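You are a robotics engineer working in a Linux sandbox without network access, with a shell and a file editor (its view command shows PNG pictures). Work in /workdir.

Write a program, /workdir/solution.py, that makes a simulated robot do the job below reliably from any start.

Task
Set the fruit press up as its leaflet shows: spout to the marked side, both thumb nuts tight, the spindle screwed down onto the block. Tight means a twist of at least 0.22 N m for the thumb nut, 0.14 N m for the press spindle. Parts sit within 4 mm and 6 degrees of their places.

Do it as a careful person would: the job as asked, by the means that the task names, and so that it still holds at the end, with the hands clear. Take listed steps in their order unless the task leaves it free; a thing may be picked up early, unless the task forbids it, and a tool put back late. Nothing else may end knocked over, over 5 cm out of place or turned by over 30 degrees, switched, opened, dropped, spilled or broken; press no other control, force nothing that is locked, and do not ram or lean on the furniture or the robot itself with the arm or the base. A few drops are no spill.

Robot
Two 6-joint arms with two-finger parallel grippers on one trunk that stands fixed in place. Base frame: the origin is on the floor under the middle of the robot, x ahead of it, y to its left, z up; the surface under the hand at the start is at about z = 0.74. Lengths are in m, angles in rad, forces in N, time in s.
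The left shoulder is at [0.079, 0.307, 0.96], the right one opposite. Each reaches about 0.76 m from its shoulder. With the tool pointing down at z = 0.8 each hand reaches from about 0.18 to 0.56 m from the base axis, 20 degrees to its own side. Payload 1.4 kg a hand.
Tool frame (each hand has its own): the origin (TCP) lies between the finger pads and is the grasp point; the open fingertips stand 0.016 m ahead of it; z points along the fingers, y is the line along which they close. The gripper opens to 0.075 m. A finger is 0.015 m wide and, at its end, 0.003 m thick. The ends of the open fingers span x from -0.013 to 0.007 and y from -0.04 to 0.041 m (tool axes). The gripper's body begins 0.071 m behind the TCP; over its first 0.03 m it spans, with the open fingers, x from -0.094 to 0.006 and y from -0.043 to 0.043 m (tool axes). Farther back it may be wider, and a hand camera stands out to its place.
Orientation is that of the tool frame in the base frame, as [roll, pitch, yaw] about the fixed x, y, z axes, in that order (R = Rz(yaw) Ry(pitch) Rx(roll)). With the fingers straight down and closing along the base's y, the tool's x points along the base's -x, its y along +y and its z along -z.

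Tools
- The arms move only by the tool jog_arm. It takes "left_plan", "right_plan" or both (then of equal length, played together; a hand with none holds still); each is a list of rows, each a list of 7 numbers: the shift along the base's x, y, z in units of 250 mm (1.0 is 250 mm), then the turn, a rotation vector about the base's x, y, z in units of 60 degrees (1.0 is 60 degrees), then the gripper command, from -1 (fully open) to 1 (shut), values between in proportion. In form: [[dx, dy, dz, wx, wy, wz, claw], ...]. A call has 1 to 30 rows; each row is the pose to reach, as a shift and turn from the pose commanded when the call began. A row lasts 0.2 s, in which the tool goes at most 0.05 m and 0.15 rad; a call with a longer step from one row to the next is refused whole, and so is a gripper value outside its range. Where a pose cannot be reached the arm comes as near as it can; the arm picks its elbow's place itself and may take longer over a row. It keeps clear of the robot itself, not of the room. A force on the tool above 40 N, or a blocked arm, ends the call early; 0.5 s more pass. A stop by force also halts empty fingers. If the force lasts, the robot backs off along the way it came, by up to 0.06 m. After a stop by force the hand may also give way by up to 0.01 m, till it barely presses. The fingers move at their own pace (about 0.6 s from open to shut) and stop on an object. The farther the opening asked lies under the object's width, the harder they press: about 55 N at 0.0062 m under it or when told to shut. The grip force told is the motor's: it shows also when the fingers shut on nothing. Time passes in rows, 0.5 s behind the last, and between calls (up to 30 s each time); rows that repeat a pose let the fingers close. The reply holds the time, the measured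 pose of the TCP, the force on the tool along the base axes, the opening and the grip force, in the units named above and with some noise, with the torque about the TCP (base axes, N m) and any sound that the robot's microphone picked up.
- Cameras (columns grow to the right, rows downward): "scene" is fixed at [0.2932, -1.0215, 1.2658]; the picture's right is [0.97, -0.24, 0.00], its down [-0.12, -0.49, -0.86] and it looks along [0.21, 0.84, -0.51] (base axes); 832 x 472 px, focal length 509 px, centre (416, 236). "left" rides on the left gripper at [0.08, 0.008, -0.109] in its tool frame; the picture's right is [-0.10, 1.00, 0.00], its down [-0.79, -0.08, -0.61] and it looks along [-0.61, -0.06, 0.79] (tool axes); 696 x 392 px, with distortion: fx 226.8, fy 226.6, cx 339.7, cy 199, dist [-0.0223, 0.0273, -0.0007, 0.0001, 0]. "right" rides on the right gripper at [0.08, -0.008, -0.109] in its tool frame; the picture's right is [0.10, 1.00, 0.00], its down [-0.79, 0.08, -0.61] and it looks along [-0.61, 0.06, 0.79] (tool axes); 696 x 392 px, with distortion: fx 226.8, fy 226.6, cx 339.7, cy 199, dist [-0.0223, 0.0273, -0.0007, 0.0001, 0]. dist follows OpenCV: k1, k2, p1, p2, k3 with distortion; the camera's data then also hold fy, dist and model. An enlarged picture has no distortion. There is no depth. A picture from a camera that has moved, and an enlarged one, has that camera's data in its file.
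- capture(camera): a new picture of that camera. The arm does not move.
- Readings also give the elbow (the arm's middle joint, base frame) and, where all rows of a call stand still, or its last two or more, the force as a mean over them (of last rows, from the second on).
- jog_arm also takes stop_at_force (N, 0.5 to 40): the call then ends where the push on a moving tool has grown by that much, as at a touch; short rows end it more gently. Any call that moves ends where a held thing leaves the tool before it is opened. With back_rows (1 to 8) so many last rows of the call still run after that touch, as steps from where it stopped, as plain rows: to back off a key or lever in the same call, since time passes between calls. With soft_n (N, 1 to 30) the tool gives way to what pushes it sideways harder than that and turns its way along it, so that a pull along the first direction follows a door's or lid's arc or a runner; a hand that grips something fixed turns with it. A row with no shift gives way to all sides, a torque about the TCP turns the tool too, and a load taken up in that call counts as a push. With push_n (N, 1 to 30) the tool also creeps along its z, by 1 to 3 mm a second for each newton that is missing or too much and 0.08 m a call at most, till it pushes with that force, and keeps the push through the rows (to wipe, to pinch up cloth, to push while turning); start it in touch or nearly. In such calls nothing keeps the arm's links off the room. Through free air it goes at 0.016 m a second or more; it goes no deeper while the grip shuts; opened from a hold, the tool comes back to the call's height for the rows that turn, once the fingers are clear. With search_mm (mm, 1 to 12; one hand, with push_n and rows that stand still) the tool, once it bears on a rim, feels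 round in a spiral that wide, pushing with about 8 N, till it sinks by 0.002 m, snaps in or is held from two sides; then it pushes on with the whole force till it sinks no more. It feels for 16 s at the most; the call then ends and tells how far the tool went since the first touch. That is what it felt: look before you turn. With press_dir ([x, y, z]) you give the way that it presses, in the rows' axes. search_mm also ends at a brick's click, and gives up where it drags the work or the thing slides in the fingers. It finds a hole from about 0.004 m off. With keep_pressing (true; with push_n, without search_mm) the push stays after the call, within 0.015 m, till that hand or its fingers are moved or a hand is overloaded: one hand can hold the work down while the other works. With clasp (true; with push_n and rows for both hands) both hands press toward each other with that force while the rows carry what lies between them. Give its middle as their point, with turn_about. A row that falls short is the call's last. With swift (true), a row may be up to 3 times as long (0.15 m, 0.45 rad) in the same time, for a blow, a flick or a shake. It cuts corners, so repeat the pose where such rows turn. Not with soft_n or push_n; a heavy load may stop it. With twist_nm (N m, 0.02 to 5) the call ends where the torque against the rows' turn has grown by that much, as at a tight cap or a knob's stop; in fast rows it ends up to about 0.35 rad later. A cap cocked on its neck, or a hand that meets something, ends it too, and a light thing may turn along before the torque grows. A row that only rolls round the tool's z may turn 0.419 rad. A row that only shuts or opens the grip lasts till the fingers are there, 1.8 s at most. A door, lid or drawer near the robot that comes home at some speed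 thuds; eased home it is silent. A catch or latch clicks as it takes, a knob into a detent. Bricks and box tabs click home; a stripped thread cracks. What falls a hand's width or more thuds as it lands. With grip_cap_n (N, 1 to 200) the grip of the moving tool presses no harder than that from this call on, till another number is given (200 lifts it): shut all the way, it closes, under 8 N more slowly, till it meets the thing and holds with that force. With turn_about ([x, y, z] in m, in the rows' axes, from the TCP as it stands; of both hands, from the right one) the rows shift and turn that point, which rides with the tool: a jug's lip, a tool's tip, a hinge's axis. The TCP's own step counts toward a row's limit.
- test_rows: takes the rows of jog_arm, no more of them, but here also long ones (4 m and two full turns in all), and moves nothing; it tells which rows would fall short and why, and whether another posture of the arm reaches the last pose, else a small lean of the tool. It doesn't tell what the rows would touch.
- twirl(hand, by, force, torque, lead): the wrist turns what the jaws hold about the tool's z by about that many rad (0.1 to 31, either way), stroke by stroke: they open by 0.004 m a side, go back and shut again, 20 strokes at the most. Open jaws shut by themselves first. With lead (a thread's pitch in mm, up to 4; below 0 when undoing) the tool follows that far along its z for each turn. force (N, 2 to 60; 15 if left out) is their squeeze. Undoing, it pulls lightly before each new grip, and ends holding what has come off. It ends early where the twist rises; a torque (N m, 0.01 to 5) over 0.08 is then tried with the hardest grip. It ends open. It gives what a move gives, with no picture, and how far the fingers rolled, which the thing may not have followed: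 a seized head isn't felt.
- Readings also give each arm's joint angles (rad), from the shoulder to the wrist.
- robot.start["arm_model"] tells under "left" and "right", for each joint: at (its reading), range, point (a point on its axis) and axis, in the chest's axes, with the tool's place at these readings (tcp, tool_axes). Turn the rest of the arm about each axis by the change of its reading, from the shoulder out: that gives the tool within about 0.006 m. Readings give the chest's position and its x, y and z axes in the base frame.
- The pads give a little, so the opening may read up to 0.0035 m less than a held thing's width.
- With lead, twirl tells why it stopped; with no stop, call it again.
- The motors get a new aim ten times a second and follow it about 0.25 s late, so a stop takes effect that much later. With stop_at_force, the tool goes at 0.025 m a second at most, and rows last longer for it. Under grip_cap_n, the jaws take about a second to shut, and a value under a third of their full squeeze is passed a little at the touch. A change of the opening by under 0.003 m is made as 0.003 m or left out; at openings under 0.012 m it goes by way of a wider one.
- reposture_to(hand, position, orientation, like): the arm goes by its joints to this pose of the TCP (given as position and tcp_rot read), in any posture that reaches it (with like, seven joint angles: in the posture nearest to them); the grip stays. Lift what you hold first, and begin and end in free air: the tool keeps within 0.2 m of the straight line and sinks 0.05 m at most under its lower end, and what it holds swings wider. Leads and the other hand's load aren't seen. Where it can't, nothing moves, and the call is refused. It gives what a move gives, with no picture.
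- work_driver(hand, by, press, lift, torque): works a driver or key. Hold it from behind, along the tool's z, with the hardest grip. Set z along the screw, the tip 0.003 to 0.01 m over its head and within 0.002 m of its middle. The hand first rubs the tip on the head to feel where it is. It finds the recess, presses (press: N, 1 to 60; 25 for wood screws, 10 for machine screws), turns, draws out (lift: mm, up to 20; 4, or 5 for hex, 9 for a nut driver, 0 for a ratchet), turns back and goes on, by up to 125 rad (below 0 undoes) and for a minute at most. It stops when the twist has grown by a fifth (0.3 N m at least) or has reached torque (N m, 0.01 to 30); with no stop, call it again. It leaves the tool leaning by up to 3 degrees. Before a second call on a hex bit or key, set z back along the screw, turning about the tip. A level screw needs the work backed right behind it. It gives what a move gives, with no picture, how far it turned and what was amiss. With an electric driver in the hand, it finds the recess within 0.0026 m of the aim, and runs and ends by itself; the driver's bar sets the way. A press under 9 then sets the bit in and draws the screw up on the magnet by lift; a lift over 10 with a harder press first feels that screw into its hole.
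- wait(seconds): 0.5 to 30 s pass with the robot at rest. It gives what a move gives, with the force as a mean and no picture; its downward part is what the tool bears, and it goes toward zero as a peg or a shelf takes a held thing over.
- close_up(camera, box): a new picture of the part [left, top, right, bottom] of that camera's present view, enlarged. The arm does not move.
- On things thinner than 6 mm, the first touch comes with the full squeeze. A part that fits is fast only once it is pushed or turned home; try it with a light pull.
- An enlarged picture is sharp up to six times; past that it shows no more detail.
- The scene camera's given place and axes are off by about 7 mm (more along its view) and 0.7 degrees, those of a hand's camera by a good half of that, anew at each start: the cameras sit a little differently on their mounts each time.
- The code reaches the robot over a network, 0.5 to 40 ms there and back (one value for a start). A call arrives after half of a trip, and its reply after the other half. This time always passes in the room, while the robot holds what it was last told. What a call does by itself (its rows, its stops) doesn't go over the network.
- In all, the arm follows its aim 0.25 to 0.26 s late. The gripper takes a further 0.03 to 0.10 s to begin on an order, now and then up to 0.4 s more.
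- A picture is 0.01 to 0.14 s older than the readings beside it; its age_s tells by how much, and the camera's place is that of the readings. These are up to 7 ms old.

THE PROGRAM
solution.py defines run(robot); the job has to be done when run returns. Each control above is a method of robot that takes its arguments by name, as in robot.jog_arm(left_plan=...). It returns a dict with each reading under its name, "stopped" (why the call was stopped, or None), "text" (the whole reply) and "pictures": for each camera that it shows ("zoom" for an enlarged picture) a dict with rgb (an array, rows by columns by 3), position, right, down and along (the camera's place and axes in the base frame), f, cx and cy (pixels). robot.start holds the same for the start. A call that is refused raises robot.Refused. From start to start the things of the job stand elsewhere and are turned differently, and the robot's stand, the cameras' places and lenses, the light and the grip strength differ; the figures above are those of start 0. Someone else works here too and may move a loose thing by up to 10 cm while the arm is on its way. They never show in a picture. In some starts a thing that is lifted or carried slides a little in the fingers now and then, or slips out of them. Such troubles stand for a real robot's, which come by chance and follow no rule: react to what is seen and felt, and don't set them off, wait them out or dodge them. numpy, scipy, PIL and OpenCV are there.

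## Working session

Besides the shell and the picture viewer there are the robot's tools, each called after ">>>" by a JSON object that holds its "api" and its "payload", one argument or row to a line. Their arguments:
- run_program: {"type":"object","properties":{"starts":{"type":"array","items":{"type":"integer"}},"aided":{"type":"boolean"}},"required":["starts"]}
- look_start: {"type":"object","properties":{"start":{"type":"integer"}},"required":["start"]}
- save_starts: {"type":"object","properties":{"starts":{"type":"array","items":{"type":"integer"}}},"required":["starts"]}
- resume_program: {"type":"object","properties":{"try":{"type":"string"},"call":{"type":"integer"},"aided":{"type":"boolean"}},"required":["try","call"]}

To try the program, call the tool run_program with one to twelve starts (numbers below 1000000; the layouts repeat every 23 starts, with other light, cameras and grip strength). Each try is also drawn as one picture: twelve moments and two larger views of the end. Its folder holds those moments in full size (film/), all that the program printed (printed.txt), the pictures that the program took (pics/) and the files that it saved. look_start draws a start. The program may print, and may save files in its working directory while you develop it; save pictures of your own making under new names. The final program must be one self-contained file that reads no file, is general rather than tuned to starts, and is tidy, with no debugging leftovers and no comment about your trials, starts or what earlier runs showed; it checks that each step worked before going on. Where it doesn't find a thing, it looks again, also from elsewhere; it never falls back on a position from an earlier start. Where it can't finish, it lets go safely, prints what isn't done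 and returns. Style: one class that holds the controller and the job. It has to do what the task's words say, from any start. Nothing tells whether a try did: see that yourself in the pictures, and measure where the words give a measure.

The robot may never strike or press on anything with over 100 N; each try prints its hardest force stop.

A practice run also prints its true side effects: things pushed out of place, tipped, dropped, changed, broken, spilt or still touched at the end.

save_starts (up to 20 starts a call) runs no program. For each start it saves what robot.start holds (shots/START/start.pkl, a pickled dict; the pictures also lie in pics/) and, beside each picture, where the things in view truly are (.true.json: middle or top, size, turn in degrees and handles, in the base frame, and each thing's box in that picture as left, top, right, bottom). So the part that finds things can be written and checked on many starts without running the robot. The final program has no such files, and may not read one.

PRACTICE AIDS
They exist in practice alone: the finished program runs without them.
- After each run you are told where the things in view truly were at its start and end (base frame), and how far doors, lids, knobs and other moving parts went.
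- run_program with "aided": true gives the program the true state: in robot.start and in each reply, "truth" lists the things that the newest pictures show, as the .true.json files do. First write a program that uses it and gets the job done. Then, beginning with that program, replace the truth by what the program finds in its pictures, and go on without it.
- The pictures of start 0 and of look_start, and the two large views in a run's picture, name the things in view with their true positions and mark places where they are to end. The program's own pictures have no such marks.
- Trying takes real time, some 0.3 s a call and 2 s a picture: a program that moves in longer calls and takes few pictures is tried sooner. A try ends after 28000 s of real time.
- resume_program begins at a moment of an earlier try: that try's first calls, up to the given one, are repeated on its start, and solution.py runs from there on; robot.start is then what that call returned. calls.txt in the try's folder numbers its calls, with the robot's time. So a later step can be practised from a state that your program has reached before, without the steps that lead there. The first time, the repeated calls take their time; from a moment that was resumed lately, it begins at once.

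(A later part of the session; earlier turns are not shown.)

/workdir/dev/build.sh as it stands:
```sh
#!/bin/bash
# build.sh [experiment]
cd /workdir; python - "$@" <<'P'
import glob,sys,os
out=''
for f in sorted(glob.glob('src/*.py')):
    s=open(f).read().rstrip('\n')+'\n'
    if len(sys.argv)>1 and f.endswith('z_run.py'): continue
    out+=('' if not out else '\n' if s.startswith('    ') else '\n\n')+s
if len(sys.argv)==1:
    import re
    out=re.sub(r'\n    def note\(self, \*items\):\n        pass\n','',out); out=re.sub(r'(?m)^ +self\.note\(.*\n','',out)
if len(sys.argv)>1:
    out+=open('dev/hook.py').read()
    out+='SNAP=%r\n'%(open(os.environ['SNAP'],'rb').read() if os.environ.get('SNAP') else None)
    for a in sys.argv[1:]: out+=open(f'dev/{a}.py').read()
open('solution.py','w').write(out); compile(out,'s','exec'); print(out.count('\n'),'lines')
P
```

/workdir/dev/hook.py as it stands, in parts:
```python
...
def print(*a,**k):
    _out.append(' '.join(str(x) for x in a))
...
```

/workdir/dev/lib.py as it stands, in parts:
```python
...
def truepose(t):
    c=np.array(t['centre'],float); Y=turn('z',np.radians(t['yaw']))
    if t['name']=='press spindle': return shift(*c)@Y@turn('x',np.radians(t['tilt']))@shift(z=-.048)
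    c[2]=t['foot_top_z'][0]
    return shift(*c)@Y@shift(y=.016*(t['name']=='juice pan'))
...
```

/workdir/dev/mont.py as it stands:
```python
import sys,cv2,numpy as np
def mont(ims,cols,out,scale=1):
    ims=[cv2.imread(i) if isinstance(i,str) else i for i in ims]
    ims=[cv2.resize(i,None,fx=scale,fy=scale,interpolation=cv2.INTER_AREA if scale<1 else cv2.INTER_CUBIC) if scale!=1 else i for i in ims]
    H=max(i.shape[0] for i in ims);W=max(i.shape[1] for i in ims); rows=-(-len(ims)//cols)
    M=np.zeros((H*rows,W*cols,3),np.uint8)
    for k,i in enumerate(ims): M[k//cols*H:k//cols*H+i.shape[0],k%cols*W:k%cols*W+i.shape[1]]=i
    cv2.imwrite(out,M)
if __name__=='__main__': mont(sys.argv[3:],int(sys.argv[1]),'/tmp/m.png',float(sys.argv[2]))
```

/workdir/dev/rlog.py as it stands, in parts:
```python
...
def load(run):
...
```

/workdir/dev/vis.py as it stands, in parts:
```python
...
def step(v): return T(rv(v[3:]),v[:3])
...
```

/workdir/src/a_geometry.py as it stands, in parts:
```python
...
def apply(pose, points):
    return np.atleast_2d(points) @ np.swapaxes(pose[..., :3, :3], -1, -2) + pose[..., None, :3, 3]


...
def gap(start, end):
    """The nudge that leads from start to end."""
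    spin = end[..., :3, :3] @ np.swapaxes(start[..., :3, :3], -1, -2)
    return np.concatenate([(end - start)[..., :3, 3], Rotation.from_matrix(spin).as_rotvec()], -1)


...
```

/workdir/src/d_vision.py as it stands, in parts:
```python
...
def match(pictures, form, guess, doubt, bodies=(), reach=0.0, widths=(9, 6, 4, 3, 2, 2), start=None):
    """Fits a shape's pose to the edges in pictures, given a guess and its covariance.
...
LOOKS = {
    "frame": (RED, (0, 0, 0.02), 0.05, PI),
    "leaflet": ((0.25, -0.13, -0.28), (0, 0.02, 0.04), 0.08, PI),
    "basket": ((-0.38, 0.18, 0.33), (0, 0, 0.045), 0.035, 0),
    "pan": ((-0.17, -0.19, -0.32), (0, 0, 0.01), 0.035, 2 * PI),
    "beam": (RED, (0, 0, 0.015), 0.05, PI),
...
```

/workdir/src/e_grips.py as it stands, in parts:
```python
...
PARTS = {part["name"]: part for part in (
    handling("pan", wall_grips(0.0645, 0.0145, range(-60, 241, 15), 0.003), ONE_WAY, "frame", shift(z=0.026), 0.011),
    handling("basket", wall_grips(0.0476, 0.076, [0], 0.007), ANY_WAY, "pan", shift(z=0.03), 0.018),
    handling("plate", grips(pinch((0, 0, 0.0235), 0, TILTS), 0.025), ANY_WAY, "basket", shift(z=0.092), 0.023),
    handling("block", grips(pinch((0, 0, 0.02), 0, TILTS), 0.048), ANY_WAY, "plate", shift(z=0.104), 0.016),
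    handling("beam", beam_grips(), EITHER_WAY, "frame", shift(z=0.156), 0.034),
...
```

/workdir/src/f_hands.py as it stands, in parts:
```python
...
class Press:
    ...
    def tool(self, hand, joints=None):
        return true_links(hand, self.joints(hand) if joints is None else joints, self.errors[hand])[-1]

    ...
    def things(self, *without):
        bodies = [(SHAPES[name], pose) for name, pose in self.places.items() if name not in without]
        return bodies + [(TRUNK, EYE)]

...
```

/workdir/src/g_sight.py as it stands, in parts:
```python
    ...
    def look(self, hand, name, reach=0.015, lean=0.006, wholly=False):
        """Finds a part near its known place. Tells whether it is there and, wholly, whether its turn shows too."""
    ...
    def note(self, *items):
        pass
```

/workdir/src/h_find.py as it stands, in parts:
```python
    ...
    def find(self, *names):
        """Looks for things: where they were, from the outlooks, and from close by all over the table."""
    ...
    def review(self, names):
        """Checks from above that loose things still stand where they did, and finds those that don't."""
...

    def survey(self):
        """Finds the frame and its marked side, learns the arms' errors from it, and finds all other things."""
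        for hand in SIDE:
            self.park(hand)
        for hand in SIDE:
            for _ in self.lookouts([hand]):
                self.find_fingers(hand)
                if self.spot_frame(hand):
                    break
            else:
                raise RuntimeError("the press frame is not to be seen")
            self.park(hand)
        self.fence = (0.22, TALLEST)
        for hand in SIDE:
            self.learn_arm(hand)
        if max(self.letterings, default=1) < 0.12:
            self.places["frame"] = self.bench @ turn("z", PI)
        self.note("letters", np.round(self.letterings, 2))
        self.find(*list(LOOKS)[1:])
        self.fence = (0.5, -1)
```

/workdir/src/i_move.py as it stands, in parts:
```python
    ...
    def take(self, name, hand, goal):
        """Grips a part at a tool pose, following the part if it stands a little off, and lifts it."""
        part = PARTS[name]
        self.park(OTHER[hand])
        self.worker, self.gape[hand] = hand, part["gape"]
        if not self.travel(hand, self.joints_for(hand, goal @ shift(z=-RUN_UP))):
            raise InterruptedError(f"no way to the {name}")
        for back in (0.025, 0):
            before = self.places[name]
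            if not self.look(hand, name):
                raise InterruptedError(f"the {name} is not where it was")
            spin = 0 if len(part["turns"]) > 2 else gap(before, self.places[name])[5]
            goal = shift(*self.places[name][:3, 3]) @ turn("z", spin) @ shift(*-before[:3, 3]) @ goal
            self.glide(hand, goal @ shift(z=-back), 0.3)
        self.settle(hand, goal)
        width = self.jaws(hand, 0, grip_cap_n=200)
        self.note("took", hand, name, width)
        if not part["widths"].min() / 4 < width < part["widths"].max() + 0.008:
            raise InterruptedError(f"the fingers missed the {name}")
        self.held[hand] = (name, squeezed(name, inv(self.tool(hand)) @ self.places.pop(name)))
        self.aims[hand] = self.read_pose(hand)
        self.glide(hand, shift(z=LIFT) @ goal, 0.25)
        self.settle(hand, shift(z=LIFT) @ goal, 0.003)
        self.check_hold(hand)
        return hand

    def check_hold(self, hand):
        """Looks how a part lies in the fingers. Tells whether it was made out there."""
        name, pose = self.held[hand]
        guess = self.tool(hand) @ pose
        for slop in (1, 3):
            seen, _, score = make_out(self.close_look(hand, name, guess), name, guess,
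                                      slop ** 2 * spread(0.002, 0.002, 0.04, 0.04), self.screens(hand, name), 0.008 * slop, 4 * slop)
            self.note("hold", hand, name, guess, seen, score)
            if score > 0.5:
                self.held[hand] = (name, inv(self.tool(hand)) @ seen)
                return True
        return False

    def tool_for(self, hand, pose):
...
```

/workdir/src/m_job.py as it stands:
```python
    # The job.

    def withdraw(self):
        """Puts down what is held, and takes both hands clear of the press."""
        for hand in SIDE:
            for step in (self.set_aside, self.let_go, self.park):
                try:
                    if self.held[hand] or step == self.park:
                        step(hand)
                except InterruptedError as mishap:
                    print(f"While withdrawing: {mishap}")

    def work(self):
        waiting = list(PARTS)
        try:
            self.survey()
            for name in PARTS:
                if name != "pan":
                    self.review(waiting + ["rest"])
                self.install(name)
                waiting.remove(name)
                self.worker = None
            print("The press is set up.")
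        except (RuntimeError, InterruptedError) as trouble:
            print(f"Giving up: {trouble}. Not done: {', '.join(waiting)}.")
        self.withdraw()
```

```bash
cd /workdir; python - <<'P'
def sub(f,a,b,n=1):
    s=open(f).read(); assert s.count(a)>=1,(f,a); open(f,'w').write(s.replace(a,b) if n==0 else s.replace(a,b,n))
sub('src/i_move.py','''                self.held[hand] = (name, inv(self.tool(hand)) @ seen)
                return True
        return False
''','''                self.held_at(hand, seen)
                return True
        return False

    def held_at(self, hand, seen):
        """Takes over where the held part is seen to be. One that has shifted much needs a new plan."""
        name, pose = self.held[hand]
        moved = gap(self.tool(hand) @ pose, seen)
        self.held[hand] = (name, inv(self.tool(hand)) @ seen)
        if norm(moved[:3]) > 0.015 or norm(moved[3:]) > 0.3:
            raise InterruptedError(f"the {name} has shifted in the fingers")
''')
sub('src/i_move.py','''        self.held[hand] = (name, inv(self.tool(hand)) @ seen)
        return seen
''','''        self.held_at(hand, seen)
        return seen
''')
sub('src/i_move.py','''            if not self.look(hand, name):
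                raise InterruptedError(f"the {name} is not where it was")
            spin = 0 if len(part["turns"]) > 2 else gap(before, self.places[name])[5]
''','''            found = self.look(hand, name)
            spin = 0 if len(part["turns"]) > 2 else gap(before, self.places[name])[5]
            if not found or abs(spin) > 0.25:
                raise InterruptedError(f"the {name} is not where it was")
''')
sub('src/h_find.py','''    def survey(self):
        """Finds the frame and its marked side, learns the arms' errors from it, and finds all other things."""
''','''    def find_frame(self):
        """Finds the frame and its marked side, and learns the arms' errors from it."""
''')
sub('src/h_find.py','''        self.note("letters", np.round(self.letterings, 2))
        self.find(*list(LOOKS)[1:])
        self.fence = (0.5, -1)
''','''        self.note("letters", np.round(self.letterings, 2))
''')
sub('src/m_job.py','''    def withdraw(self):''','''    def insist(self, step, *arguments):
        """Runs a step, and again if something cuts it short."""
        for _ in range(3):
            try:
                return step(*arguments)
            except InterruptedError as mishap:
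                print(f"Trying again: {mishap}")
        raise RuntimeError("the arms can't move freely")

    def withdraw(self):''')
sub('src/m_job.py','''            self.survey()
            for name in PARTS:
                if name != "pan":
                    self.review(waiting + ["rest"])
''','''            self.insist(self.find_frame)
            self.insist(self.find, *list(LOOKS)[1:])
            self.fence = (0.5, -1)
            for name in PARTS:
                self.insist(self.review, waiting + ["rest"])
''')
sub('src/m_job.py','except (RuntimeError, InterruptedError) as trouble','except RuntimeError as trouble')
P
grep -n "survey" src/* dev/*.py | head; dev/build.sh devp e10
```

```text
dev/e4.py:13:                spy.tag='survey'; p.picture(h)
dev/e9.py:11:                spy.tag='survey'; p.picture(h); H=p.lenses[h]['rgb'].shape[0]
dev/fake.py:7:        if l['tag']=='survey':
1787 lines
```

>>> {"api": "run_program", "payload": {
  "starts": [17,19,5,12,9,0,3,8],
  "aided": true
}}

```text
start 17: the program ran to its end; ended at 641 s after 580 calls; force stops 0; side effects: none; picture: runs/018_start17/film.png
truly, at the start (base frame, m): juice pan middle [0.466, 0.184, 0.751], turned -69.0 degrees; slatted press basket middle [0.492, -0.249, 0.782], turned 173.0 degrees; pressing plate middle [0.359, 0.359, 0.754], turned -123.0 degrees; packing block middle [0.611, 0.34, 0.756], turned -110.0 degrees; cross beam middle [0.648, -0.385, 0.751], turned -99.0 degrees; thumb nut middle [0.424, -0.381, 0.793], turned -115.0 degrees; thumb nut middle [0.403, -0.426, 0.793], turned -115.0 degrees; press spindle middle [0.565, -0.443, 0.748], turned -33.0 degrees; spindle rest middle [0.401, -0.431, 0.761], turned -115.0 degrees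; press frame middle [0.545, -0.05, 0.833], turned -90.0 degrees
truly, at the end (base frame, m): juice pan middle [0.53, -0.051, 0.777], turned -90.0 degrees; slatted press basket middle [0.546, -0.05, 0.812], turned -180.0 degrees; pressing plate middle [0.545, -0.05, 0.846], turned -112.0 degrees; packing block middle [0.545, -0.05, 0.86], turned -149.0 degrees; cross beam middle [0.545, -0.05, 0.907], turned 90.0 degrees; thumb nut middle [0.424, -0.381, 0.793], turned -115.0 degrees; thumb nut middle [0.545, 0.038, 0.937], turned -94.0 degrees; press spindle middle [0.565, -0.443, 0.748], turned -33.0 degrees; spindle rest middle [0.401, -0.431, 0.761], turned -115.0 degrees
Trying again: the pan is not where it was
Trying again: stopped in row 7 (left hand): the held thing left the tool; the commanded pose is now the measured one
Giving up: no hand can turn the nut 1. Not done: nut 1, nut 2, spindle.
real 915 sim 640.7 calls 580 in calls 769

start 19: the program ran to its end; ended at 1642 s after 1127 calls; force stops 0; side effects: none; picture: runs/018_start19/film.png
truly, at the start (base frame, m): juice pan middle [0.514, 0.3, 0.751], turned -63.0 degrees; slatted press basket middle [0.667, -0.15, 0.782], turned -179.0 degrees; pressing plate middle [0.5, 0.531, 0.754], turned -180.0 degrees; packing block middle [0.355, 0.08, 0.756], turned 135.0 degrees; cross beam middle [0.607, -0.339, 0.751], turned 122.0 degrees; thumb nut middle [0.474, -0.19, 0.793], turned -111.0 degrees; thumb nut middle [0.456, -0.236, 0.793], turned -111.0 degrees; press spindle middle [0.32, -0.334, 0.748], turned 113.0 degrees; spindle rest middle [0.454, -0.241, 0.761], turned -111.0 degrees; press frame middle [0.545, 0.05, 0.833], turned -90.0 degrees
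truly, at the end (base frame, m): juice pan middle [0.531, 0.05, 0.777], turned -90.0 degrees; slatted press basket middle [0.547, 0.05, 0.812], turned 168.0 degrees; pressing plate middle [0.547, 0.05, 0.846], turned 163.0 degrees; packing block middle [0.547, 0.051, 0.86], turned -139.0 degrees; cross beam middle [0.545, 0.051, 0.907], turned -90.0 degrees; thumb nut middle [0.545, -0.038, 0.929], turned -39.0 degrees; thumb nut middle [0.545, 0.138, 0.929], turned -101.0 degrees; press spindle middle [0.545, 0.051, 0.925], turned 98.0 degrees; spindle rest middle [0.454, -0.241, 0.761], turned -111.0 degrees
Trying again: the block is not where it was
Trying again: the nut 1 is not in its seat
The press is set up.
real 2288 sim 1642.2 calls 1127 in calls 2109

start 5: the program ran to its end; ended at 1562 s after 1069 calls; force stops 0; side effects: none; picture: runs/018_start5/film.png
truly, at the start (base frame, m): juice pan middle [0.222, 0.685, 0.751], turned 42.0 degrees; slatted press basket middle [0.743, 0.173, 0.782], turned -141.0 degrees; pressing plate middle [0.053, 0.5, 0.754], turned 89.0 degrees; packing block middle [0.152, 0.592, 0.756], turned 120.0 degrees; cross beam middle [0.603, 0.385, 0.751], turned 147.0 degrees; thumb nut middle [0.486, 0.077, 0.793], turned -70.0 degrees; thumb nut middle [0.503, 0.03, 0.793], turned -70.0 degrees; press spindle middle [0.533, 0.195, 0.748], turned -118.0 degrees; spindle rest middle [0.504, 0.025, 0.761], turned -70.0 degrees; press frame middle [0.385, 0.385, 0.833], turned -45.0 degrees
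truly, at the end (base frame, m): juice pan middle [0.374, 0.375, 0.777], turned -45.0 degrees; slatted press basket middle [0.386, 0.386, 0.812], turned -82.0 degrees; pressing plate middle [0.385, 0.386, 0.846], turned -59.0 degrees; packing block middle [0.385, 0.385, 0.86], turned -42.0 degrees; cross beam middle [0.384, 0.385, 0.907], turned 135.0 degrees; thumb nut middle [0.323, 0.448, 0.929], turned 112.0 degrees; thumb nut middle [0.448, 0.323, 0.929], turned 79.0 degrees; press spindle middle [0.384, 0.385, 0.925], turned 163.0 degrees; press frame middle [0.385, 0.385, 0.833], turned -45.0 degrees
The press is set up.
real 2232 sim 1562.4 calls 1069 in calls 2044

start 12: the program ran to its end; ended at 1720 s after 1215 calls; force stops 0; side effects: none; picture: runs/018_start12/film.png
truly, at the start (base frame, m): juice pan middle [0.493, -0.011, 0.751], turned 94.0 degrees; slatted press basket middle [0.319, -0.383, 0.782], turned -12.0 degrees; pressing plate middle [0.334, 0.12, 0.754], turned 88.0 degrees; packing block middle [0.311, -0.024, 0.756], turned 129.0 degrees; cross beam middle [0.632, -0.149, 0.751], turned 97.0 degrees; thumb nut middle [0.483, -0.47, 0.793], turned -107.0 degrees; thumb nut middle [0.468, -0.518, 0.793], turned -107.0 degrees; press spindle middle [0.555, -0.73, 0.748], turned -166.0 degrees; press frame middle [0.495, -0.25, 0.833], turned -90.0 degrees; spindle rest middle [0.467, -0.523, 0.761], turned -107.0 degrees
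truly, at the end (base frame, m): juice pan middle [0.479, -0.25, 0.777], turned -90.0 degrees; slatted press basket middle [0.496, -0.249, 0.812], turned 121.0 degrees; pressing plate middle [0.496, -0.25, 0.846], turned 31.0 degrees; packing block middle [0.496, -0.25, 0.86], turned 36.0 degrees; cross beam middle [0.496, -0.251, 0.907], turned -90.0 degrees; thumb nut middle [0.495, -0.162, 0.929], turned 53.0 degrees; thumb nut middle [0.495, -0.338, 0.929], turned 8.0 degrees; press spindle middle [0.496, -0.251, 0.925], turned 59.0 degrees; clay seedling pot middle [0.05, 0.605, 0.964], turned 0.0 degrees; press frame middle [0.495, -0.25, 0.833], turned -90.0 degrees; spindle rest middle [0.467, -0.523, 0.761], turned -107.0 degrees; clay seedling pot middle [-0.1, 0.605, 0.964], turned 0.0 degrees
Trying again: row 1 steps farther than a row can; nothing moved
Trying again: the nut 2 doesn't get tight
The press is set up.
real 2604 sim 1719.8 calls 1214 in calls 2431

start 9: the program ran to its end; ended at 1693 s after 1205 calls; force stops 0; side effects: none; picture: runs/018_start9/film.png
truly, at the start (base frame, m): juice pan middle [0.295, 0.127, 0.751], turned -79.0 degrees; slatted press basket middle [0.25, -0.23, 0.782], turned -106.0 degrees; pressing plate middle [0.53, 0.309, 0.754], turned 117.0 degrees; packing block middle [0.447, 0.06, 0.756], turned 72.0 degrees; cross beam middle [0.564, -0.457, 0.751], turned -55.0 degrees; thumb nut middle [0.374, -0.361, 0.793], turned -60.0 degrees; thumb nut middle [0.399, -0.404, 0.793], turned -60.0 degrees; press spindle middle [0.543, -0.681, 0.748], turned 115.0 degrees; spindle rest middle [0.402, -0.409, 0.761], turned -60.0 degrees; press frame middle [0.495, -0.15, 0.833], turned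 -90.0 degrees
truly, at the end (base frame, m): juice pan middle [0.479, -0.15, 0.777], turned -89.0 degrees; slatted press basket middle [0.495, -0.151, 0.812], turned 120.0 degrees; pressing plate middle [0.497, -0.15, 0.846], turned 35.0 degrees; packing block middle [0.497, -0.15, 0.86], turned 94.0 degrees; cross beam middle [0.494, -0.151, 0.907], turned 90.0 degrees; thumb nut middle [0.495, -0.238, 0.929], turned -6.0 degrees; thumb nut middle [0.495, -0.062, 0.929], turned 141.0 degrees; press spindle middle [0.494, -0.151, 0.925], turned 83.0 degrees; spindle rest middle [0.402, -0.409, 0.761], turned -60.0 degrees; press frame middle [0.495, -0.15, 0.833], turned -90.0 degrees
Trying again: stopped in row 6 (right hand): the held thing left the tool; the commanded pose is now the measured one
Trying again: stopped in row 13 (right hand): the held thing left the tool; the commanded pose is now the measured one
Trying again: the beam doesn't go in
Trying again: the spindle is not where it was put
The press is set up.
real 2433 sim 1693.0 calls 1205 in calls 2262

start 0: the program ran to its end; ended at 1539 s after 1029 calls; force stops 0; side effects: none; picture: runs/018_start0/film.png
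truly, at the start (base frame, m): juice pan middle [0.585, 0.087, 0.751], turned 95.0 degrees; slatted press basket middle [0.268, -0.245, 0.782], turned 64.0 degrees; pressing plate middle [0.386, 0.117, 0.754], turned 71.0 degrees; packing block middle [0.557, 0.216, 0.756], turned -173.0 degrees; cross beam middle [0.598, -0.392, 0.751], turned 86.0 degrees; thumb nut middle [0.458, -0.339, 0.793], turned -67.0 degrees; thumb nut middle [0.478, -0.385, 0.793], turned -67.0 degrees; press spindle middle [0.401, -0.564, 0.748], turned 15.0 degrees; spindle rest middle [0.48, -0.39, 0.761], turned -67.0 degrees; press frame middle [0.495, -0.15, 0.833], turned -90.0 degrees; clay seedling pot middle [0.05, 0.705, 0.964], turned 0.0 degrees
truly, at the end (base frame, m): juice pan middle [0.479, -0.15, 0.777], turned -90.0 degrees; slatted press basket middle [0.495, -0.151, 0.812], turned -89.0 degrees; pressing plate middle [0.495, -0.15, 0.846], turned 46.0 degrees; packing block middle [0.496, -0.15, 0.86], turned 141.0 degrees; cross beam middle [0.494, -0.15, 0.907], turned -90.0 degrees; thumb nut middle [0.495, -0.062, 0.929], turned 94.0 degrees; thumb nut middle [0.495, -0.238, 0.929], turned 52.0 degrees; press spindle middle [0.494, -0.15, 0.925], turned 80.0 degrees; spindle rest middle [0.48, -0.39, 0.761], turned -67.0 degrees; press frame middle [0.495, -0.15, 0.833], turned -90.0 degrees
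The press is set up.
real 2216 sim 1538.9 calls 1029 in calls 2051

start 3: the program ran to its end; ended at 1560 s after 1109 calls; force stops 0; side effects: none; picture: runs/018_start3/film.png
truly, at the start (base frame, m): juice pan middle [0.295, 0.297, 0.751], turned 125.0 degrees; slatted press basket middle [0.572, -0.16, 0.782], turned -126.0 degrees; pressing plate middle [0.453, 0.484, 0.754], turned -131.0 degrees; packing block middle [0.704, 0.29, 0.756], turned 38.0 degrees; cross beam middle [0.603, -0.337, 0.751], turned 173.0 degrees; thumb nut middle [0.346, -0.253, 0.793], turned -75.0 degrees; thumb nut middle [0.359, -0.302, 0.793], turned -75.0 degrees; press spindle middle [0.252, -0.03, 0.748], turned -115.0 degrees; spindle rest middle [0.36, -0.306, 0.761], turned -75.0 degrees; press frame middle [0.495, 0.05, 0.833], turned -90.0 degrees
truly, at the end (base frame, m): juice pan middle [0.481, 0.05, 0.777], turned -90.0 degrees; slatted press basket middle [0.497, 0.05, 0.812], turned -113.0 degrees; pressing plate middle [0.496, 0.049, 0.846], turned -148.0 degrees; packing block middle [0.496, 0.049, 0.86], turned 34.0 degrees; cross beam middle [0.494, 0.05, 0.907], turned -90.0 degrees; thumb nut middle [0.495, 0.138, 0.929], turned 91.0 degrees; thumb nut middle [0.495, -0.038, 0.929], turned 109.0 degrees; press spindle middle [0.494, 0.05, 0.925], turned 109.0 degrees; spindle rest middle [0.36, -0.306, 0.761], turned -75.0 degrees
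Trying again: the beam doesn't go in
The press is set up.
real 2267 sim 1560.2 calls 1109 in calls 2083

start 8: the program ran to its end; ended at 1570 s after 1011 calls; force stops 0; side effects: none; picture: runs/018_start8/film.png
truly, at the start (base frame, m): juice pan middle [0.475, 0.018, 0.751], turned -35.0 degrees; slatted press basket middle [0.297, -0.26, 0.782], turned 83.0 degrees; pressing plate middle [0.477, 0.22, 0.754], turned -2.0 degrees; packing block middle [0.624, -0.11, 0.756], turned 50.0 degrees; cross beam middle [0.552, -0.547, 0.751], turned 93.0 degrees; thumb nut middle [0.455, -0.615, 0.793], turned -88.0 degrees; thumb nut middle [0.457, -0.665, 0.793], turned -88.0 degrees; press spindle middle [0.43, -0.423, 0.748], turned -124.0 degrees; clay seedling pot middle [0.05, 0.605, 0.964], turned 0.0 degrees; spindle rest middle [0.457, -0.67, 0.761], turned -88.0 degrees
truly, at the end (base frame, m): juice pan middle [0.48, -0.251, 0.777], turned -90.0 degrees; slatted press basket middle [0.497, -0.251, 0.812], turned -33.0 degrees; pressing plate middle [0.497, -0.25, 0.846], turned -82.0 degrees; packing block middle [0.498, -0.25, 0.86], turned 37.0 degrees; cross beam middle [0.495, -0.249, 0.907], turned -90.0 degrees; thumb nut middle [0.495, -0.162, 0.929], turned 88.0 degrees; thumb nut middle [0.495, -0.338, 0.929], turned 44.0 degrees; press spindle middle [0.495, -0.249, 0.925], turned 72.0 degrees; clay seedling pot middle [0.05, 0.605, 0.964], turned 0.0 degrees; press frame middle [0.495, -0.25, 0.833], turned -90.0 degrees; clay seedling pot middle [-0.1, 0.605, 0.964], turned 0.0 degrees
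Trying again: stopped in row 7 (right hand): the held thing left the tool; the commanded pose is now the measured one
The press is set up.
real 2212 sim 1570.1 calls 1011 in calls 2052
```

```bash
cd /workdir; grep -E "sweep|stroke|cinch|tight|Trying" runs/018_start0/dev.txt | cut -c1-130 | awk '/stroke/{n++; last=$0; if($0~/True/ || prev~/cinch/) print; prev=$0; next} {print; prev=$0}'
```

```text
[511 607s] sweep nut 1 (np.float64(2.2497846942512876), 'right', np.float64(0.7853981633974483), np.float64(-0.2617993877991494), 
[643 880s] stroke right nut 1 0.2286 True -0.0803 0.1773
[649 886s] cinch 0.2206 -4.6628 0.0324
[650 887s] cinch 0.0807 -4.7082 0.0318
[651 888s] cinch 0.0045 1.5307 0.0312
[652 890s] cinch -0.0142 1.4973 0.0309
[653 891s] cinch 0.1352 1.46 0.0306
[654 892s] cinch 0.2484 1.4206 0.0306
[655 893s] cinch 0.2735 1.3828 0.0306
[656 894s] cinch 0.2367 1.3436 0.0306
[657 895s] cinch 0.394 1.3005 0.0306
[658 896s] cinch 0.3846 1.2614 0.0306
[659 898s] cinch 0.5804 1.2272 0.0306
[659 898s] stroke right nut 1 0.4308 False 0.5804 0.1774
[661 899s] tight nut 1 0.0002 0.1375
[722 956s] sweep nut 2 (np.float64(2.1210285213738187), 'right', np.float64(0.8726646259971648), np.float64(-0.8726646259971648), 
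[827 1195s] stroke right nut 2 0.5888 True -0.1162 0.1776
[832 1201s] cinch 0.1927 1.3787 0.0321
[833 1202s] cinch 0.2314 1.3329 0.0321
[834 1203s] cinch 0.2902 1.2935 0.0321
[835 1204s] cinch 0.2866 1.2584 0.0324
[836 1206s] cinch 0.316 1.2154 0.0324
[837 1207s] cinch 0.3266 1.1646 0.0327
[838 1208s] cinch 0.3577 1.1178 0.0327
[839 1209s] cinch 0.2975 1.0713 0.0327
[840 1210s] cinch 0.2525 1.0297 0.0324
[841 1211s] cinch 0.0629 0.9715 0.0318
[842 1212s] cinch 0.2042 0.9193 0.0312
[843 1214s] cinch 0.195 0.8758 0.0309
[844 1215s] cinch 0.2162 0.8315 0.0306
[844 1215s] stroke right nut 2 0.5647 False 0.2162 0.1777
[850 1222s] stroke right nut 2 0.0059 True -0.0722 0.1777
[855 1227s] cinch 0.3379 1.363 0.0309
[856 1228s] cinch 0.3773 1.3294 0.0309
[857 1229s] cinch 0.3392 1.2889 0.0309
[858 1230s] cinch 0.4083 1.253 0.0309
[859 1232s] cinch 0.5412 1.2055 0.0312
[860 1233s] cinch 0.5397 1.1701 0.0315
[861 1234s] cinch 0.5432 1.1267 0.0318
[861 1234s] stroke right nut 2 0.2696 False 0.5432 0.1775
[863 1235s] tight nut 2 0.0004 0.1222
[919 1305s] sweep spindle (np.float64(1.6921953148111788), 'right', np.float64(0.8726646259971648), np.float64(-0.6108652381980153
[1020 1527s] stroke right spindle 1.2875 True -0.1603 0.1368
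[1025 1532s] cinch 0.5677 -0.1888 0.0573
[1025 1532s] stroke right spindle 0.0253 False 0.5677 0.1363
[1027 1534s] tight spindle 0.0003 0.096
```

```bash
cd /workdir; grep -E "sweep|stroke|cinch|tight|Trying" runs/018_start12/dev.txt | cut -c1-130 | awk '/nut 2/{f=1} /spindle/{f=0} f'
```

```text
[664 848s] sweep nut 2 (np.float64(2.1656207691590854), 'right', np.float64(0.8726646259971648), np.float64(-1.3962634015954636), 
[673 868s] stroke right nut 2 2.5997 False 0.0783 0.1869
[679 883s] stroke right nut 2 2.5989 False 0.1524 0.1865
[689 902s] stroke right nut 2 2.5938 False 0.1282 0.186
[696 917s] stroke right nut 2 2.5894 False 0.1163 0.1854
[703 934s] stroke right nut 2 2.5863 False 0.1605 0.1849
[708 948s] stroke right nut 2 2.579 False 0.103 0.1843
[714 963s] stroke right nut 2 2.5895 False 0.1399 0.1838
[720 978s] stroke right nut 2 2.5927 False 0.1944 0.183
[726 993s] stroke right nut 2 2.5968 False 0.1258 0.1825
[731 1007s] stroke right nut 2 2.5943 False 0.2144 0.1821
[737 1021s] stroke right nut 2 2.5866 False 0.2093 0.1813
[743 1036s] stroke right nut 2 2.5887 False 0.2097 0.1807
[749 1051s] stroke right nut 2 2.5833 False 0.1666 0.1803
[755 1066s] stroke right nut 2 2.578 False 0.3581 0.1795
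[761 1079s] stroke right nut 2 0.3388 True -0.1825 0.179
[766 1084s] cinch 0.1571 1.2002 0.033
[767 1085s] cinch 0.1502 1.1552 0.0327
[768 1087s] cinch 0.3563 1.1064 0.0327
[769 1088s] cinch 0.0017 1.0583 0.032
[770 1089s] cinch -0.044 1.0092 0.0317
[771 1090s] cinch 0.0569 0.9606 0.031
[772 1092s] cinch 0.101 0.9337 0.031
[773 1093s] cinch 0.2092 0.8901 0.0307
[774 1094s] cinch 0.2757 0.8529 0.0307
[775 1095s] cinch 0.3071 0.8103 0.0307
[776 1096s] cinch 0.358 0.7723 0.0307
[777 1097s] cinch 0.3908 0.7286 0.0307
[778 1098s] cinch 0.4775 0.687 0.0307
[778 1098s] stroke right nut 2 0.5347 False 0.4775 0.1793
[784 1105s] stroke right nut 2 0.0276 True -0.1299 0.1791
[789 1110s] cinch 0.259 1.2062 0.0327
[790 1111s] cinch 0.2926 1.164 0.033
[791 1112s] cinch 0.2779 1.1232 0.033
[792 1113s] cinch 0.2576 1.0675 0.033
[793 1115s] cinch 0.2474 1.0304 0.033
[794 1116s] cinch 0.2751 0.9831 0.0327
[795 1117s] cinch 0.194 0.9324 0.0323
[796 1118s] cinch 0.101 0.886 0.0323
[797 1119s] cinch -0.0314 0.8465 0.032
[798 1120s] cinch 0.0473 0.8023 0.0314
[799 1121s] cinch 0.1036 0.755 0.0314
[800 1123s] cinch 0.2106 0.7137 0.0307
[801 1124s] cinch 0.3763 0.6941 0.0307
[801 1124s] stroke right nut 2 0.5276 False 0.3763 0.1791
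[806 1130s] stroke right nut 2 0.1135 True -0.1051 0.179
[811 1136s] cinch 0.2763 1.1985 0.0327
[812 1137s] cinch 0.2536 1.1623 0.0327
[813 1138s] cinch 0.2529 1.1163 0.033
[814 1139s] cinch 0.2538 1.0708 0.033
[815 1140s] cinch 0.1327 1.0261 0.0327
[816 1141s] cinch 0.16 0.9853 0.0327
[817 1142s] cinch 0.2403 0.9388 0.0327
[818 1143s] cinch 0.1985 0.8903 0.0323
[819 1144s] cinch 0.0585 0.8473 0.0323
[820 1146s] cinch 0.0426 0.8076 0.032
[821 1147s] cinch -0.0138 0.7632 0.0314
[822 1148s] cinch 0.185 0.717 0.031
[823 1149s] cinch 0.3017 0.6859 0.0307
[823 1149s] stroke right nut 2 0.5359 False 0.3017 0.1789
[829 1156s] stroke right nut 2 0.1326 True -0.0967 0.1789
Trying again: the nut 2 doesn't get tight
[834 1163s] sweep nut 2 (np.float64(2.1656207691590854), 'right', np.float64(0.8726646259971648), np.float64(-1.3962634015954636),
[843 1176s] stroke right nut 2 0.0245 True -0.2603 0.179
[849 1182s] cinch 0.2858 1.1995 0.0327
[850 1183s] cinch 0.3258 1.156 0.0327
[851 1184s] cinch 0.2949 1.1144 0.033
[852 1185s] cinch 0.2966 1.0659 0.033
[853 1186s] cinch 0.3243 1.0266 0.033
[854 1187s] cinch 0.2679 0.9777 0.033
[855 1188s] cinch 0.0929 0.9339 0.0327
[856 1189s] cinch 0.1075 0.8845 0.0323
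[857 1190s] cinch 0.0335 0.8408 0.0323
[858 1192s] cinch -0.0547 0.793 0.0317
[859 1193s] cinch 0.2194 0.7468 0.0314
[860 1194s] cinch 0.1215 0.7057 0.031
[861 1196s] cinch 0.2892 0.6738 0.0307
[861 1196s] stroke right nut 2 0.548 False 0.2892 0.1792
[866 1202s] stroke right nut 2 0.1088 True -0.0849 0.1791
[871 1206s] cinch 0.3314 1.2006 0.0323
[872 1208s] cinch 0.296 1.1633 0.0327
[873 1209s] cinch 0.3277 1.1175 0.033
[874 1210s] cinch 0.3263 1.0744 0.033
[875 1211s] cinch 0.3452 1.0349 0.033
[876 1212s] cinch 0.2512 0.9841 0.033
[877 1213s] cinch 0.1234 0.9347 0.0327
[878 1214s] cinch 0.124 0.893 0.0323
[879 1216s] cinch 0.0584 0.8444 0.0323
[880 1217s] cinch 0.0906 0.8057 0.032
[881 1218s] cinch -0.0621 0.7552 0.0317
[882 1219s] cinch 0.1028 0.7104 0.0314
[883 1220s] cinch 0.1487 0.6744 0.031
[883 1220s] stroke right nut 2 0.5473 False 0.1487 0.1793
[889 1226s] stroke right nut 2 0.0203 True -0.0919 0.1792
[894 1231s] cinch 0.2866 1.2041 0.0323
[895 1232s] cinch 0.3356 1.1684 0.0327
[896 1234s] cinch 0.333 1.1211 0.0327
[897 1235s] cinch 0.3669 1.0764 0.033
[898 1236s] cinch 0.2438 1.0299 0.033
[899 1237s] cinch 0.1697 0.9871 0.0327
[900 1238s] cinch 0.1514 0.9409 0.0327
[901 1239s] cinch 0.3684 0.9012 0.0327
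[902 1240s] cinch 0.1792 0.8507 0.0323
[903 1241s] cinch 0.2584 0.8149 0.0323
[904 1242s] cinch 0.212 0.7671 0.032
[905 1244s] cinch 0.0528 0.7256 0.0317
[906 1245s] cinch 0.0043 0.6774 0.031
[906 1245s] stroke right nut 2 0.5443 False 0.0043 0.1792
[912 1251s] stroke right nut 2 0.0266 True -0.1124 0.179
[917 1256s] cinch 0.2487 1.2014 0.0323
[918 1257s] cinch 0.3607 1.1644 0.0327
[919 1258s] cinch 0.3146 1.1133 0.0327
[920 1260s] cinch 0.3217 1.0763 0.033
[921 1261s] cinch 0.3447 1.0211 0.033
[922 1262s] cinch 0.275 0.9707 0.0327
[923 1263s] cinch 0.1956 0.923 0.0323
[924 1264s] cinch 0.1392 0.8637 0.0317
[925 1265s] cinch 0.2109 0.8213 0.0314
[926 1266s] cinch 0.2705 0.7702 0.031
[927 1268s] cinch 0.2715 0.7338 0.031
[928 1269s] cinch 0.278 0.6921 0.031
[929 1270s] cinch 0.2949 0.6523 0.0307
[929 1270s] stroke right nut 2 0.5695 False 0.2949 0.179
[935 1277s] stroke right nut 2 0.0053 True -0.1105 0.1789
[941 1283s] cinch 0.3709 1.1993 0.0323
[942 1284s] cinch 0.3874 1.1709 0.0323
[943 1285s] cinch 0.3922 1.1193 0.0327
[944 1286s] cinch 0.4068 1.0793 0.0327
[945 1287s] cinch 0.4368 1.032 0.0327
[946 1288s] cinch 0.4149 0.9869 0.0327
[947 1289s] cinch 0.4472 0.943 0.0327
[948 1290s] cinch 0.2359 0.8947 0.0327
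[949 1292s] cinch 0.1951 0.8551 0.0327
[950 1293s] cinch 0.3331 0.811 0.0323
[951 1294s] cinch 0.2191 0.7639 0.0323
[952 1295s] cinch 0.2202 0.7172 0.032
[953 1296s] cinch 0.0191 0.6748 0.0314
[953 1296s] stroke right nut 2 0.547 False 0.0191 0.179
[959 1303s] stroke right nut 2 0.0131 True -0.0673 0.1789
[964 1308s] cinch 0.34 1.1966 0.032
[965 1309s] cinch 0.2789 1.1579 0.0323
[966 1310s] cinch 0.4278 1.1196 0.0323
[967 1311s] cinch 0.3838 1.0762 0.0327
[968 1312s] cinch 0.3752 1.029 0.0327
[969 1313s] cinch 0.5166 0.9783 0.0327
[970 1314s] cinch 0.353 0.9351 0.0327
[971 1316s] cinch 0.4033 0.8912 0.0327
[972 1317s] cinch 0.3022 0.8513 0.0327
[973 1318s] cinch 0.3011 0.8103 0.0323
[974 1319s] cinch 0.2693 0.7677 0.0323
[975 1320s] cinch 0.1591 0.7242 0.032
[976 1321s] cinch 0.1295 0.6736 0.0317
[976 1321s] stroke right nut 2 0.5481 False 0.1295 0.179
[981 1327s] stroke right nut 2 0.0245 True -0.0779 0.1789
[986 1332s] cinch 0.3303 1.2008 0.0317
[987 1333s] cinch 0.4454 1.1593 0.032
[988 1334s] cinch 0.4964 1.1211 0.0323
[989 1336s] cinch 0.3454 1.0776 0.0323
[990 1337s] cinch 0.4235 1.0272 0.0327
[991 1338s] cinch 0.4828 0.9891 0.0327
[992 1339s] cinch 0.3442 0.9436 0.0327
[993 1340s] cinch 0.3334 0.8958 0.0327
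[994 1341s] cinch 0.1546 0.8551 0.0327
[995 1342s] cinch 0.3427 0.8136 0.0327
[996 1343s] cinch 0.2444 0.7703 0.0323
[997 1344s] cinch 0.1342 0.724 0.0323
[998 1346s] cinch 0.0491 0.67 0.0317
[998 1346s] stroke right nut 2 0.5518 False 0.0491 0.179
[1004 1352s] stroke right nut 2 0.0026 True 0.1302 0.1791
[1010 1358s] cinch 0.3518 1.1995 0.0317
[1011 1359s] cinch 0.3657 1.1692 0.032
[1012 1360s] cinch 0.4876 1.125 0.0323
[1013 1361s] cinch 0.4258 1.0768 0.0323
[1014 1362s] cinch 0.4674 1.0352 0.0327
[1015 1364s] cinch 0.3854 0.9939 0.0327
[1016 1365s] cinch 0.3136 0.9506 0.0327
[1017 1366s] cinch 0.4242 0.9034 0.0327
[1018 1367s] cinch 0.5917 0.8534 0.0327
[1018 1367s] stroke right nut 2 0.3684 False 0.5917 0.1791
[1020 1368s] tight nut 2 0.0017 0.15
```

```bash
cd /workdir; cat dev/rlog.py | head -20; cat > dev/nt.py <<'P'
from lib import *
def track(run):
    L=load(run); F=None; seq={}
    for l in L:
        for t in l['r'].get('truth') or []:
            if t['name']=='press frame': F=truepose(t)
    for l in L:
        for t in l['r'].get('truth') or []:
            if t['name'] in('thumb nut','press spindle'):
                p=apply(inv(F),t['centre'])[0]
                if abs(p[1])<.004 and p[2]>.17 and t['tilt']<3:
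                    k='spindle' if t['name'][0]=='p' else 'nut 1' if p[0]<0 else 'nut 2'
                    seq.setdefault(k,[]).append((l['n'],t['yaw'],t['centre'][2],l['name'],t))
    return L,seq
if __name__=='__main__':
    L,seq=track(sys.argv[1]); s=seq[sys.argv[2]]; lo,hi=map(int,sys.argv[3:5])
    print(s[-1][4])
    print(*[f'{n}:{y}' for n,y,z,nm,t in s if lo<=n<=hi])
P
cd dev; python nt.py 018_start12 'nut 2' 750 1030
```

```text
import pickle,glob,json,cv2,numpy as np,os
def load(run):
    run=f'/workdir/runs/{run}'
    log=pickle.load(open(run+'/log.pkl','rb'))
    files=sorted(glob.glob(run+'/pics/*.png'),key=lambda f:int(os.path.basename(f).split('_')[0]))
    k=sum(len(l['r']['pictures']) for l in log); files=files[len(files)-k:]
    i=0; last=None
    for l in log:
        if 'left_position' in l['r']: last=l['r']
        l['read']=last
        for c,p in l['r']['pictures'].items():
            p['file']=files[i]; i+=1; l['pic']=p
    return log
{'name': 'thumb nut', 'centre': [0.495, -0.338, 0.929], 'size': [0.034, 0.034, 0.022], 'yaw': 8.0, 'tilt': 0, 'foot_top_z': [0.918, 0.94]}
750:165.0 751:165.0 752:165.0 753:165.0 754:165.0 755:33.0 756:33.0 757:33.0 758:33.0 759:33.0 760:33.0 761:29.0 762:29.0 763:29.0 764:29.0 765:29.0 766:29.0 767:29.0 768:28.0 769:28.0 770:29.0 771:28.0 772:28.0 773:27.0 774:26.0 775:24.0 776:22.0 777:21.0 778:19.0 779:18.0 780:18.0 781:18.0 782:18.0 783:19.0 784:18.0 785:18.0 786:18.0 787:18.0 788:18.0 789:18.0 790:18.0 791:18.0 792:18.0 793:18.0 794:18.0 795:18.0 796:18.0 797:18.0 798:18.0 799:18.0 800:18.0 801:17.0 802:17.0 803:17.0 804:17.0 805:17.0 806:17.0 807:17.0 808:17.0 809:17.0 810:17.0 811:17.0 812:17.0 813:17.0 814:17.0 815:17.0 816:17.0 817:17.0 818:17.0 819:17.0 820:17.0 821:17.0 822:17.0 823:16.0 824:16.0 825:16.0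 826:16.0 827:16.0 828:16.0 829:16.0 830:16.0 831:16.0 832:16.0 833:16.0 834:16.0 835:16.0 836:16.0 837:16.0 838:16.0 839:16.0 840:16.0 841:16.0 842:16.0 843:16.0 844:16.0 845:16.0 846:16.0 847:16.0 848:16.0 849:16.0 850:16.0 851:16.0 852:16.0 853:16.0 854:16.0 855:16.0 856:16.0 857:16.0 858:16.0 859:16.0 860:16.0 861:15.0 862:15.0 863:15.0 864:15.0 865:15.0 866:15.0 867:15.0 868:15.0 869:15.0 870:15.0 871:15.0 872:15.0 873:15.0 874:15.0 875:15.0 876:15.0 877:15.0 878:14.0 879:14.0 880:14.0 881:14.0 882:14.0 883:14.0 884:14.0 885:14.0 886:14.0 887:14.0 888:14.0 889:14.0 890:14.0 891:14.0 892:14.0 893:14.0 894:14.0 895:14.0 896:14.0 897:14.0 898:14.0 899:14.0 900:14.0 901:13.0 902:13.0 903:13.0 904:13.0 905:13.0 906:13.0 907:13.0 908:13.0 909:13.0 910:13.0 911:13.0 912:13.0 913:13.0 914:13.0 915:13.0 916:13.0 917:13.0 918:13.0 919:13.0 920:13.0 921:13.0 922:12.0 923:12.0 924:12.0 925:12.0 926:12.0 927:12.0 928:12.0 929:12.0 930:12.0 931:12.0 932:12.0 933:12.0 934:12.0 935:12.0 936:12.0 937:12.0 938:12.0 939:12.0 940:12.0 941:12.0 942:12.0 943:12.0 944:12.0 945:12.0 946:12.0 947:11.0 948:11.0 949:11.0 950:11.0 951:11.0 952:11.0 953:11.0 954:11.0 955:11.0 956:11.0 957:11.0 958:11.0 959:11.0 960:11.0 961:11.0 962:11.0 963:11.0 964:11.0 965:11.0 966:11.0 967:11.0 968:10.0 969:10.0 970:10.0 971:10.0 972:10.0 973:10.0 974:10.0 975:10.0 976:10.0 977:10.0 978:10.0 979:10.0 980:10.0 981:10.0 982:10.0 983:10.0 984:10.0 985:10.0 986:10.0 987:10.0 988:9.0 989:9.0 990:9.0 991:9.0 992:9.0 993:9.0 994:9.0 995:9.0 996:9.0 997:9.0 998:9.0 999:9.0 1000:9.0 1001:9.0 1002:9.0 1003:9.0 1004:9.0 1005:9.0 1006:9.0 1007:9.0 1008:9.0 1009:9.0 1010:9.0 1011:8.0 1012:8.0 1013:8.0 1014:8.0 1015:8.0 1016:8.0 1017:7.0 1018:7.0 1019:7.0 1020:7.0 1021:7.0 1022:7.0 1023:7.0 1024:7.0 1025:7.0 1026:7.0 1027:7.0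 1028:7.0 1029:7.0 1030:7.0
```

```bash
cd /workdir/dev; cat > nt2.py <<'P'
from nt import *
import re
for run in sys.argv[2:]:
    L,seq=track(run); txt=open(f'/workdir/runs/{run}/dev.txt').read().split('\n')
    for name in sys.argv[1].split(','):
        if name not in seq: continue
        s=seq[name]; ns=np.array([x[0] for x in s]); Y={x[0]:x[1] for x in s}
        def y(n): return Y[ns[ns<=n].max()]
        on=False; out=[]; last=None
        for t in txt:
            if 'sweep' in t: on=name in t
            m=re.match(r'\[(\d+) \d+s\] (\w+) (.*)',t)
            if not(on and m): continue
            n=int(m[1]); a=m[3].split()
            if m[2]=='stroke': out.append(f"|S{np.degrees(float(a[-4])):.0f}{a[-3][0]} {float(a[-2]):.2f}@{y(n):.0f}")
            if m[2]=='cinch': out.append(f"{float(a[0]):.2f}@{y(n):.0f}"+(f"w{float(a[2])*1e3:.1f}" if name=='spindle' else ''))
            if m[2]=='tight': out.append(f"fr{float(a[-1]):.2f} end@{s[-1][1]:.0f}")
        k=[i for i,o in enumerate(out) if o.startswith('|') and 'T' in o]
        print(run[4:],name,*out[max(0,(k or [0])[0]-2):][:40])
P
python nt2.py spindle 018_start{19,5,12,9,0,3,8}
```

```text
start19 spindle |S92F -0.03@-163 |S88F 0.30@110 |S12T -0.24@98 0.41@98w57.4 0.67@98w57.4 |S-1F 0.67@98 fr0.09 end@98
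start5 spindle |S90F 0.04@-120 |S90F 0.21@163 |S1T -0.27@165 0.23@165w20.9 0.21@164w20.9 0.46@163w20.9 |S3F 0.46@163 fr0.08 end@163
start12 spindle |S92F 0.02@-127 |S90F 0.09@143 |S83T -0.08@60 0.23@59w20.8 0.37@59w20.8 0.36@59w20.8 0.37@59w20.8 0.37@59w20.8 0.39@59w20.8 0.31@59w20.8 0.30@59w20.8 0.28@59w21.1 0.25@59w21.1 0.33@59w21.1 0.49@59w21.1 |S16F 0.49@59 fr0.08 end@59
start9 spindle |S91F 0.09@-117 |S89F 0.06@153 |S72T -0.20@83 0.18@83w57.5 0.57@83w57.5 |S0F 0.57@83 fr0.08 end@83
start0 spindle |S90F 0.03@-116 |S91F 0.12@154 |S74T -0.16@81 0.57@80w57.3 |S1F 0.57@80 fr0.10 end@80
start3 spindle |S90F 0.01@-161 |S89F 0.30@111 |S3T -0.18@109 0.19@109w57.3 0.71@108w57.3 |S2F 0.71@108 fr0.08 end@109
start8 spindle |S88F 0.03@-125 |S92F 0.05@143 |S73T -0.10@73 0.23@72w57.6 0.55@72w57.6 |S0F 0.55@72 fr0.08 end@72
```

```bash
cd /workdir/dev; python nt2.py 'nut 1,nut 2' 018_start{19,5,9,3,8}
```

```text
start19 nut 1 |S108F 0.00@24 |S108F 0.19@-83 |S11T -0.13@-96 -0.05@-96 0.15@-96 0.16@-96 0.24@-96 0.31@-96 0.42@-98 0.48@-99 0.59@-102 |S17F 0.59@-102 fr0.11 end@-101
start19 nut 2 |S109F 0.15@-171 |S108F 0.12@82 |S105T -0.27@-23 0.07@-24 0.24@-26 0.27@-28 0.23@-30 0.30@-31 0.46@-33 0.47@-35 0.53@-37 0.61@-39 |S20F 0.61@-39 fr0.15 end@-39
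start5 nut 1 |S149F 0.05@12 |S149F 0.10@-142 |S114T -0.09@114 0.28@114 0.35@114 0.38@114 0.34@114 0.29@114 0.17@114 0.09@114 -0.01@114 0.11@114 0.33@114 0.43@113 0.52@112 |S26F 0.52@112 fr0.08 end@112
start5 nut 2 |S129F 0.10@-159 |S129F 0.17@86 |S7T -0.11@81 0.02@81 -0.00@81 0.16@81 0.43@81 0.52@79 |S9F 0.52@79 fr0.08 end@79
start9 nut 1 |S108F 0.02@-100 |S107F 0.33@152 |S20T -0.18@147 0.20@147 0.27@147 0.08@147 0.21@147 0.05@147 0.02@147 0.03@147 0.20@147 0.37@146 0.41@144 0.45@143 0.61@141 |S26F 0.61@141 fr0.17 end@141
start9 nut 2 |S89F 0.10@99 |S88F 0.14@10 |S11T 0.00@-1 0.37@-1 0.37@-2 0.36@-3 0.47@-5 0.59@-6 |S9F 0.59@-6 fr0.09 end@-6
start3 nut 1 |S128F 0.16@-127 |S128F 0.20@114 |S9T -0.14@103 0.22@103 0.19@103 0.27@102 0.36@101 0.43@99 0.41@97 0.45@95 0.53@93 0.68@91 |S19F 0.68@91 fr0.11 end@91
start3 nut 2 |S128F 0.23@-102 |S128F 0.33@132 |S11T 0.02@120 0.21@120 0.36@119 0.26@117 0.25@115 0.38@113 0.46@111 0.67@109 |S16F 0.67@109 fr0.12 end@109
start8 nut 1 |S129F 0.18@-110 |S128F 0.12@124 |S73T -0.03@89 0.54@88 |S1F 0.54@88 fr0.12 end@88
start8 nut 2 |S149F 0.20@-164 |S149F 0.14@66 |S72T -0.01@55 0.17@53 0.28@51 0.32@48 0.42@46 0.43@45 0.48@44 0.47@44 0.46@44 0.54@44 |S21F 0.54@44 fr0.09 end@44
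```

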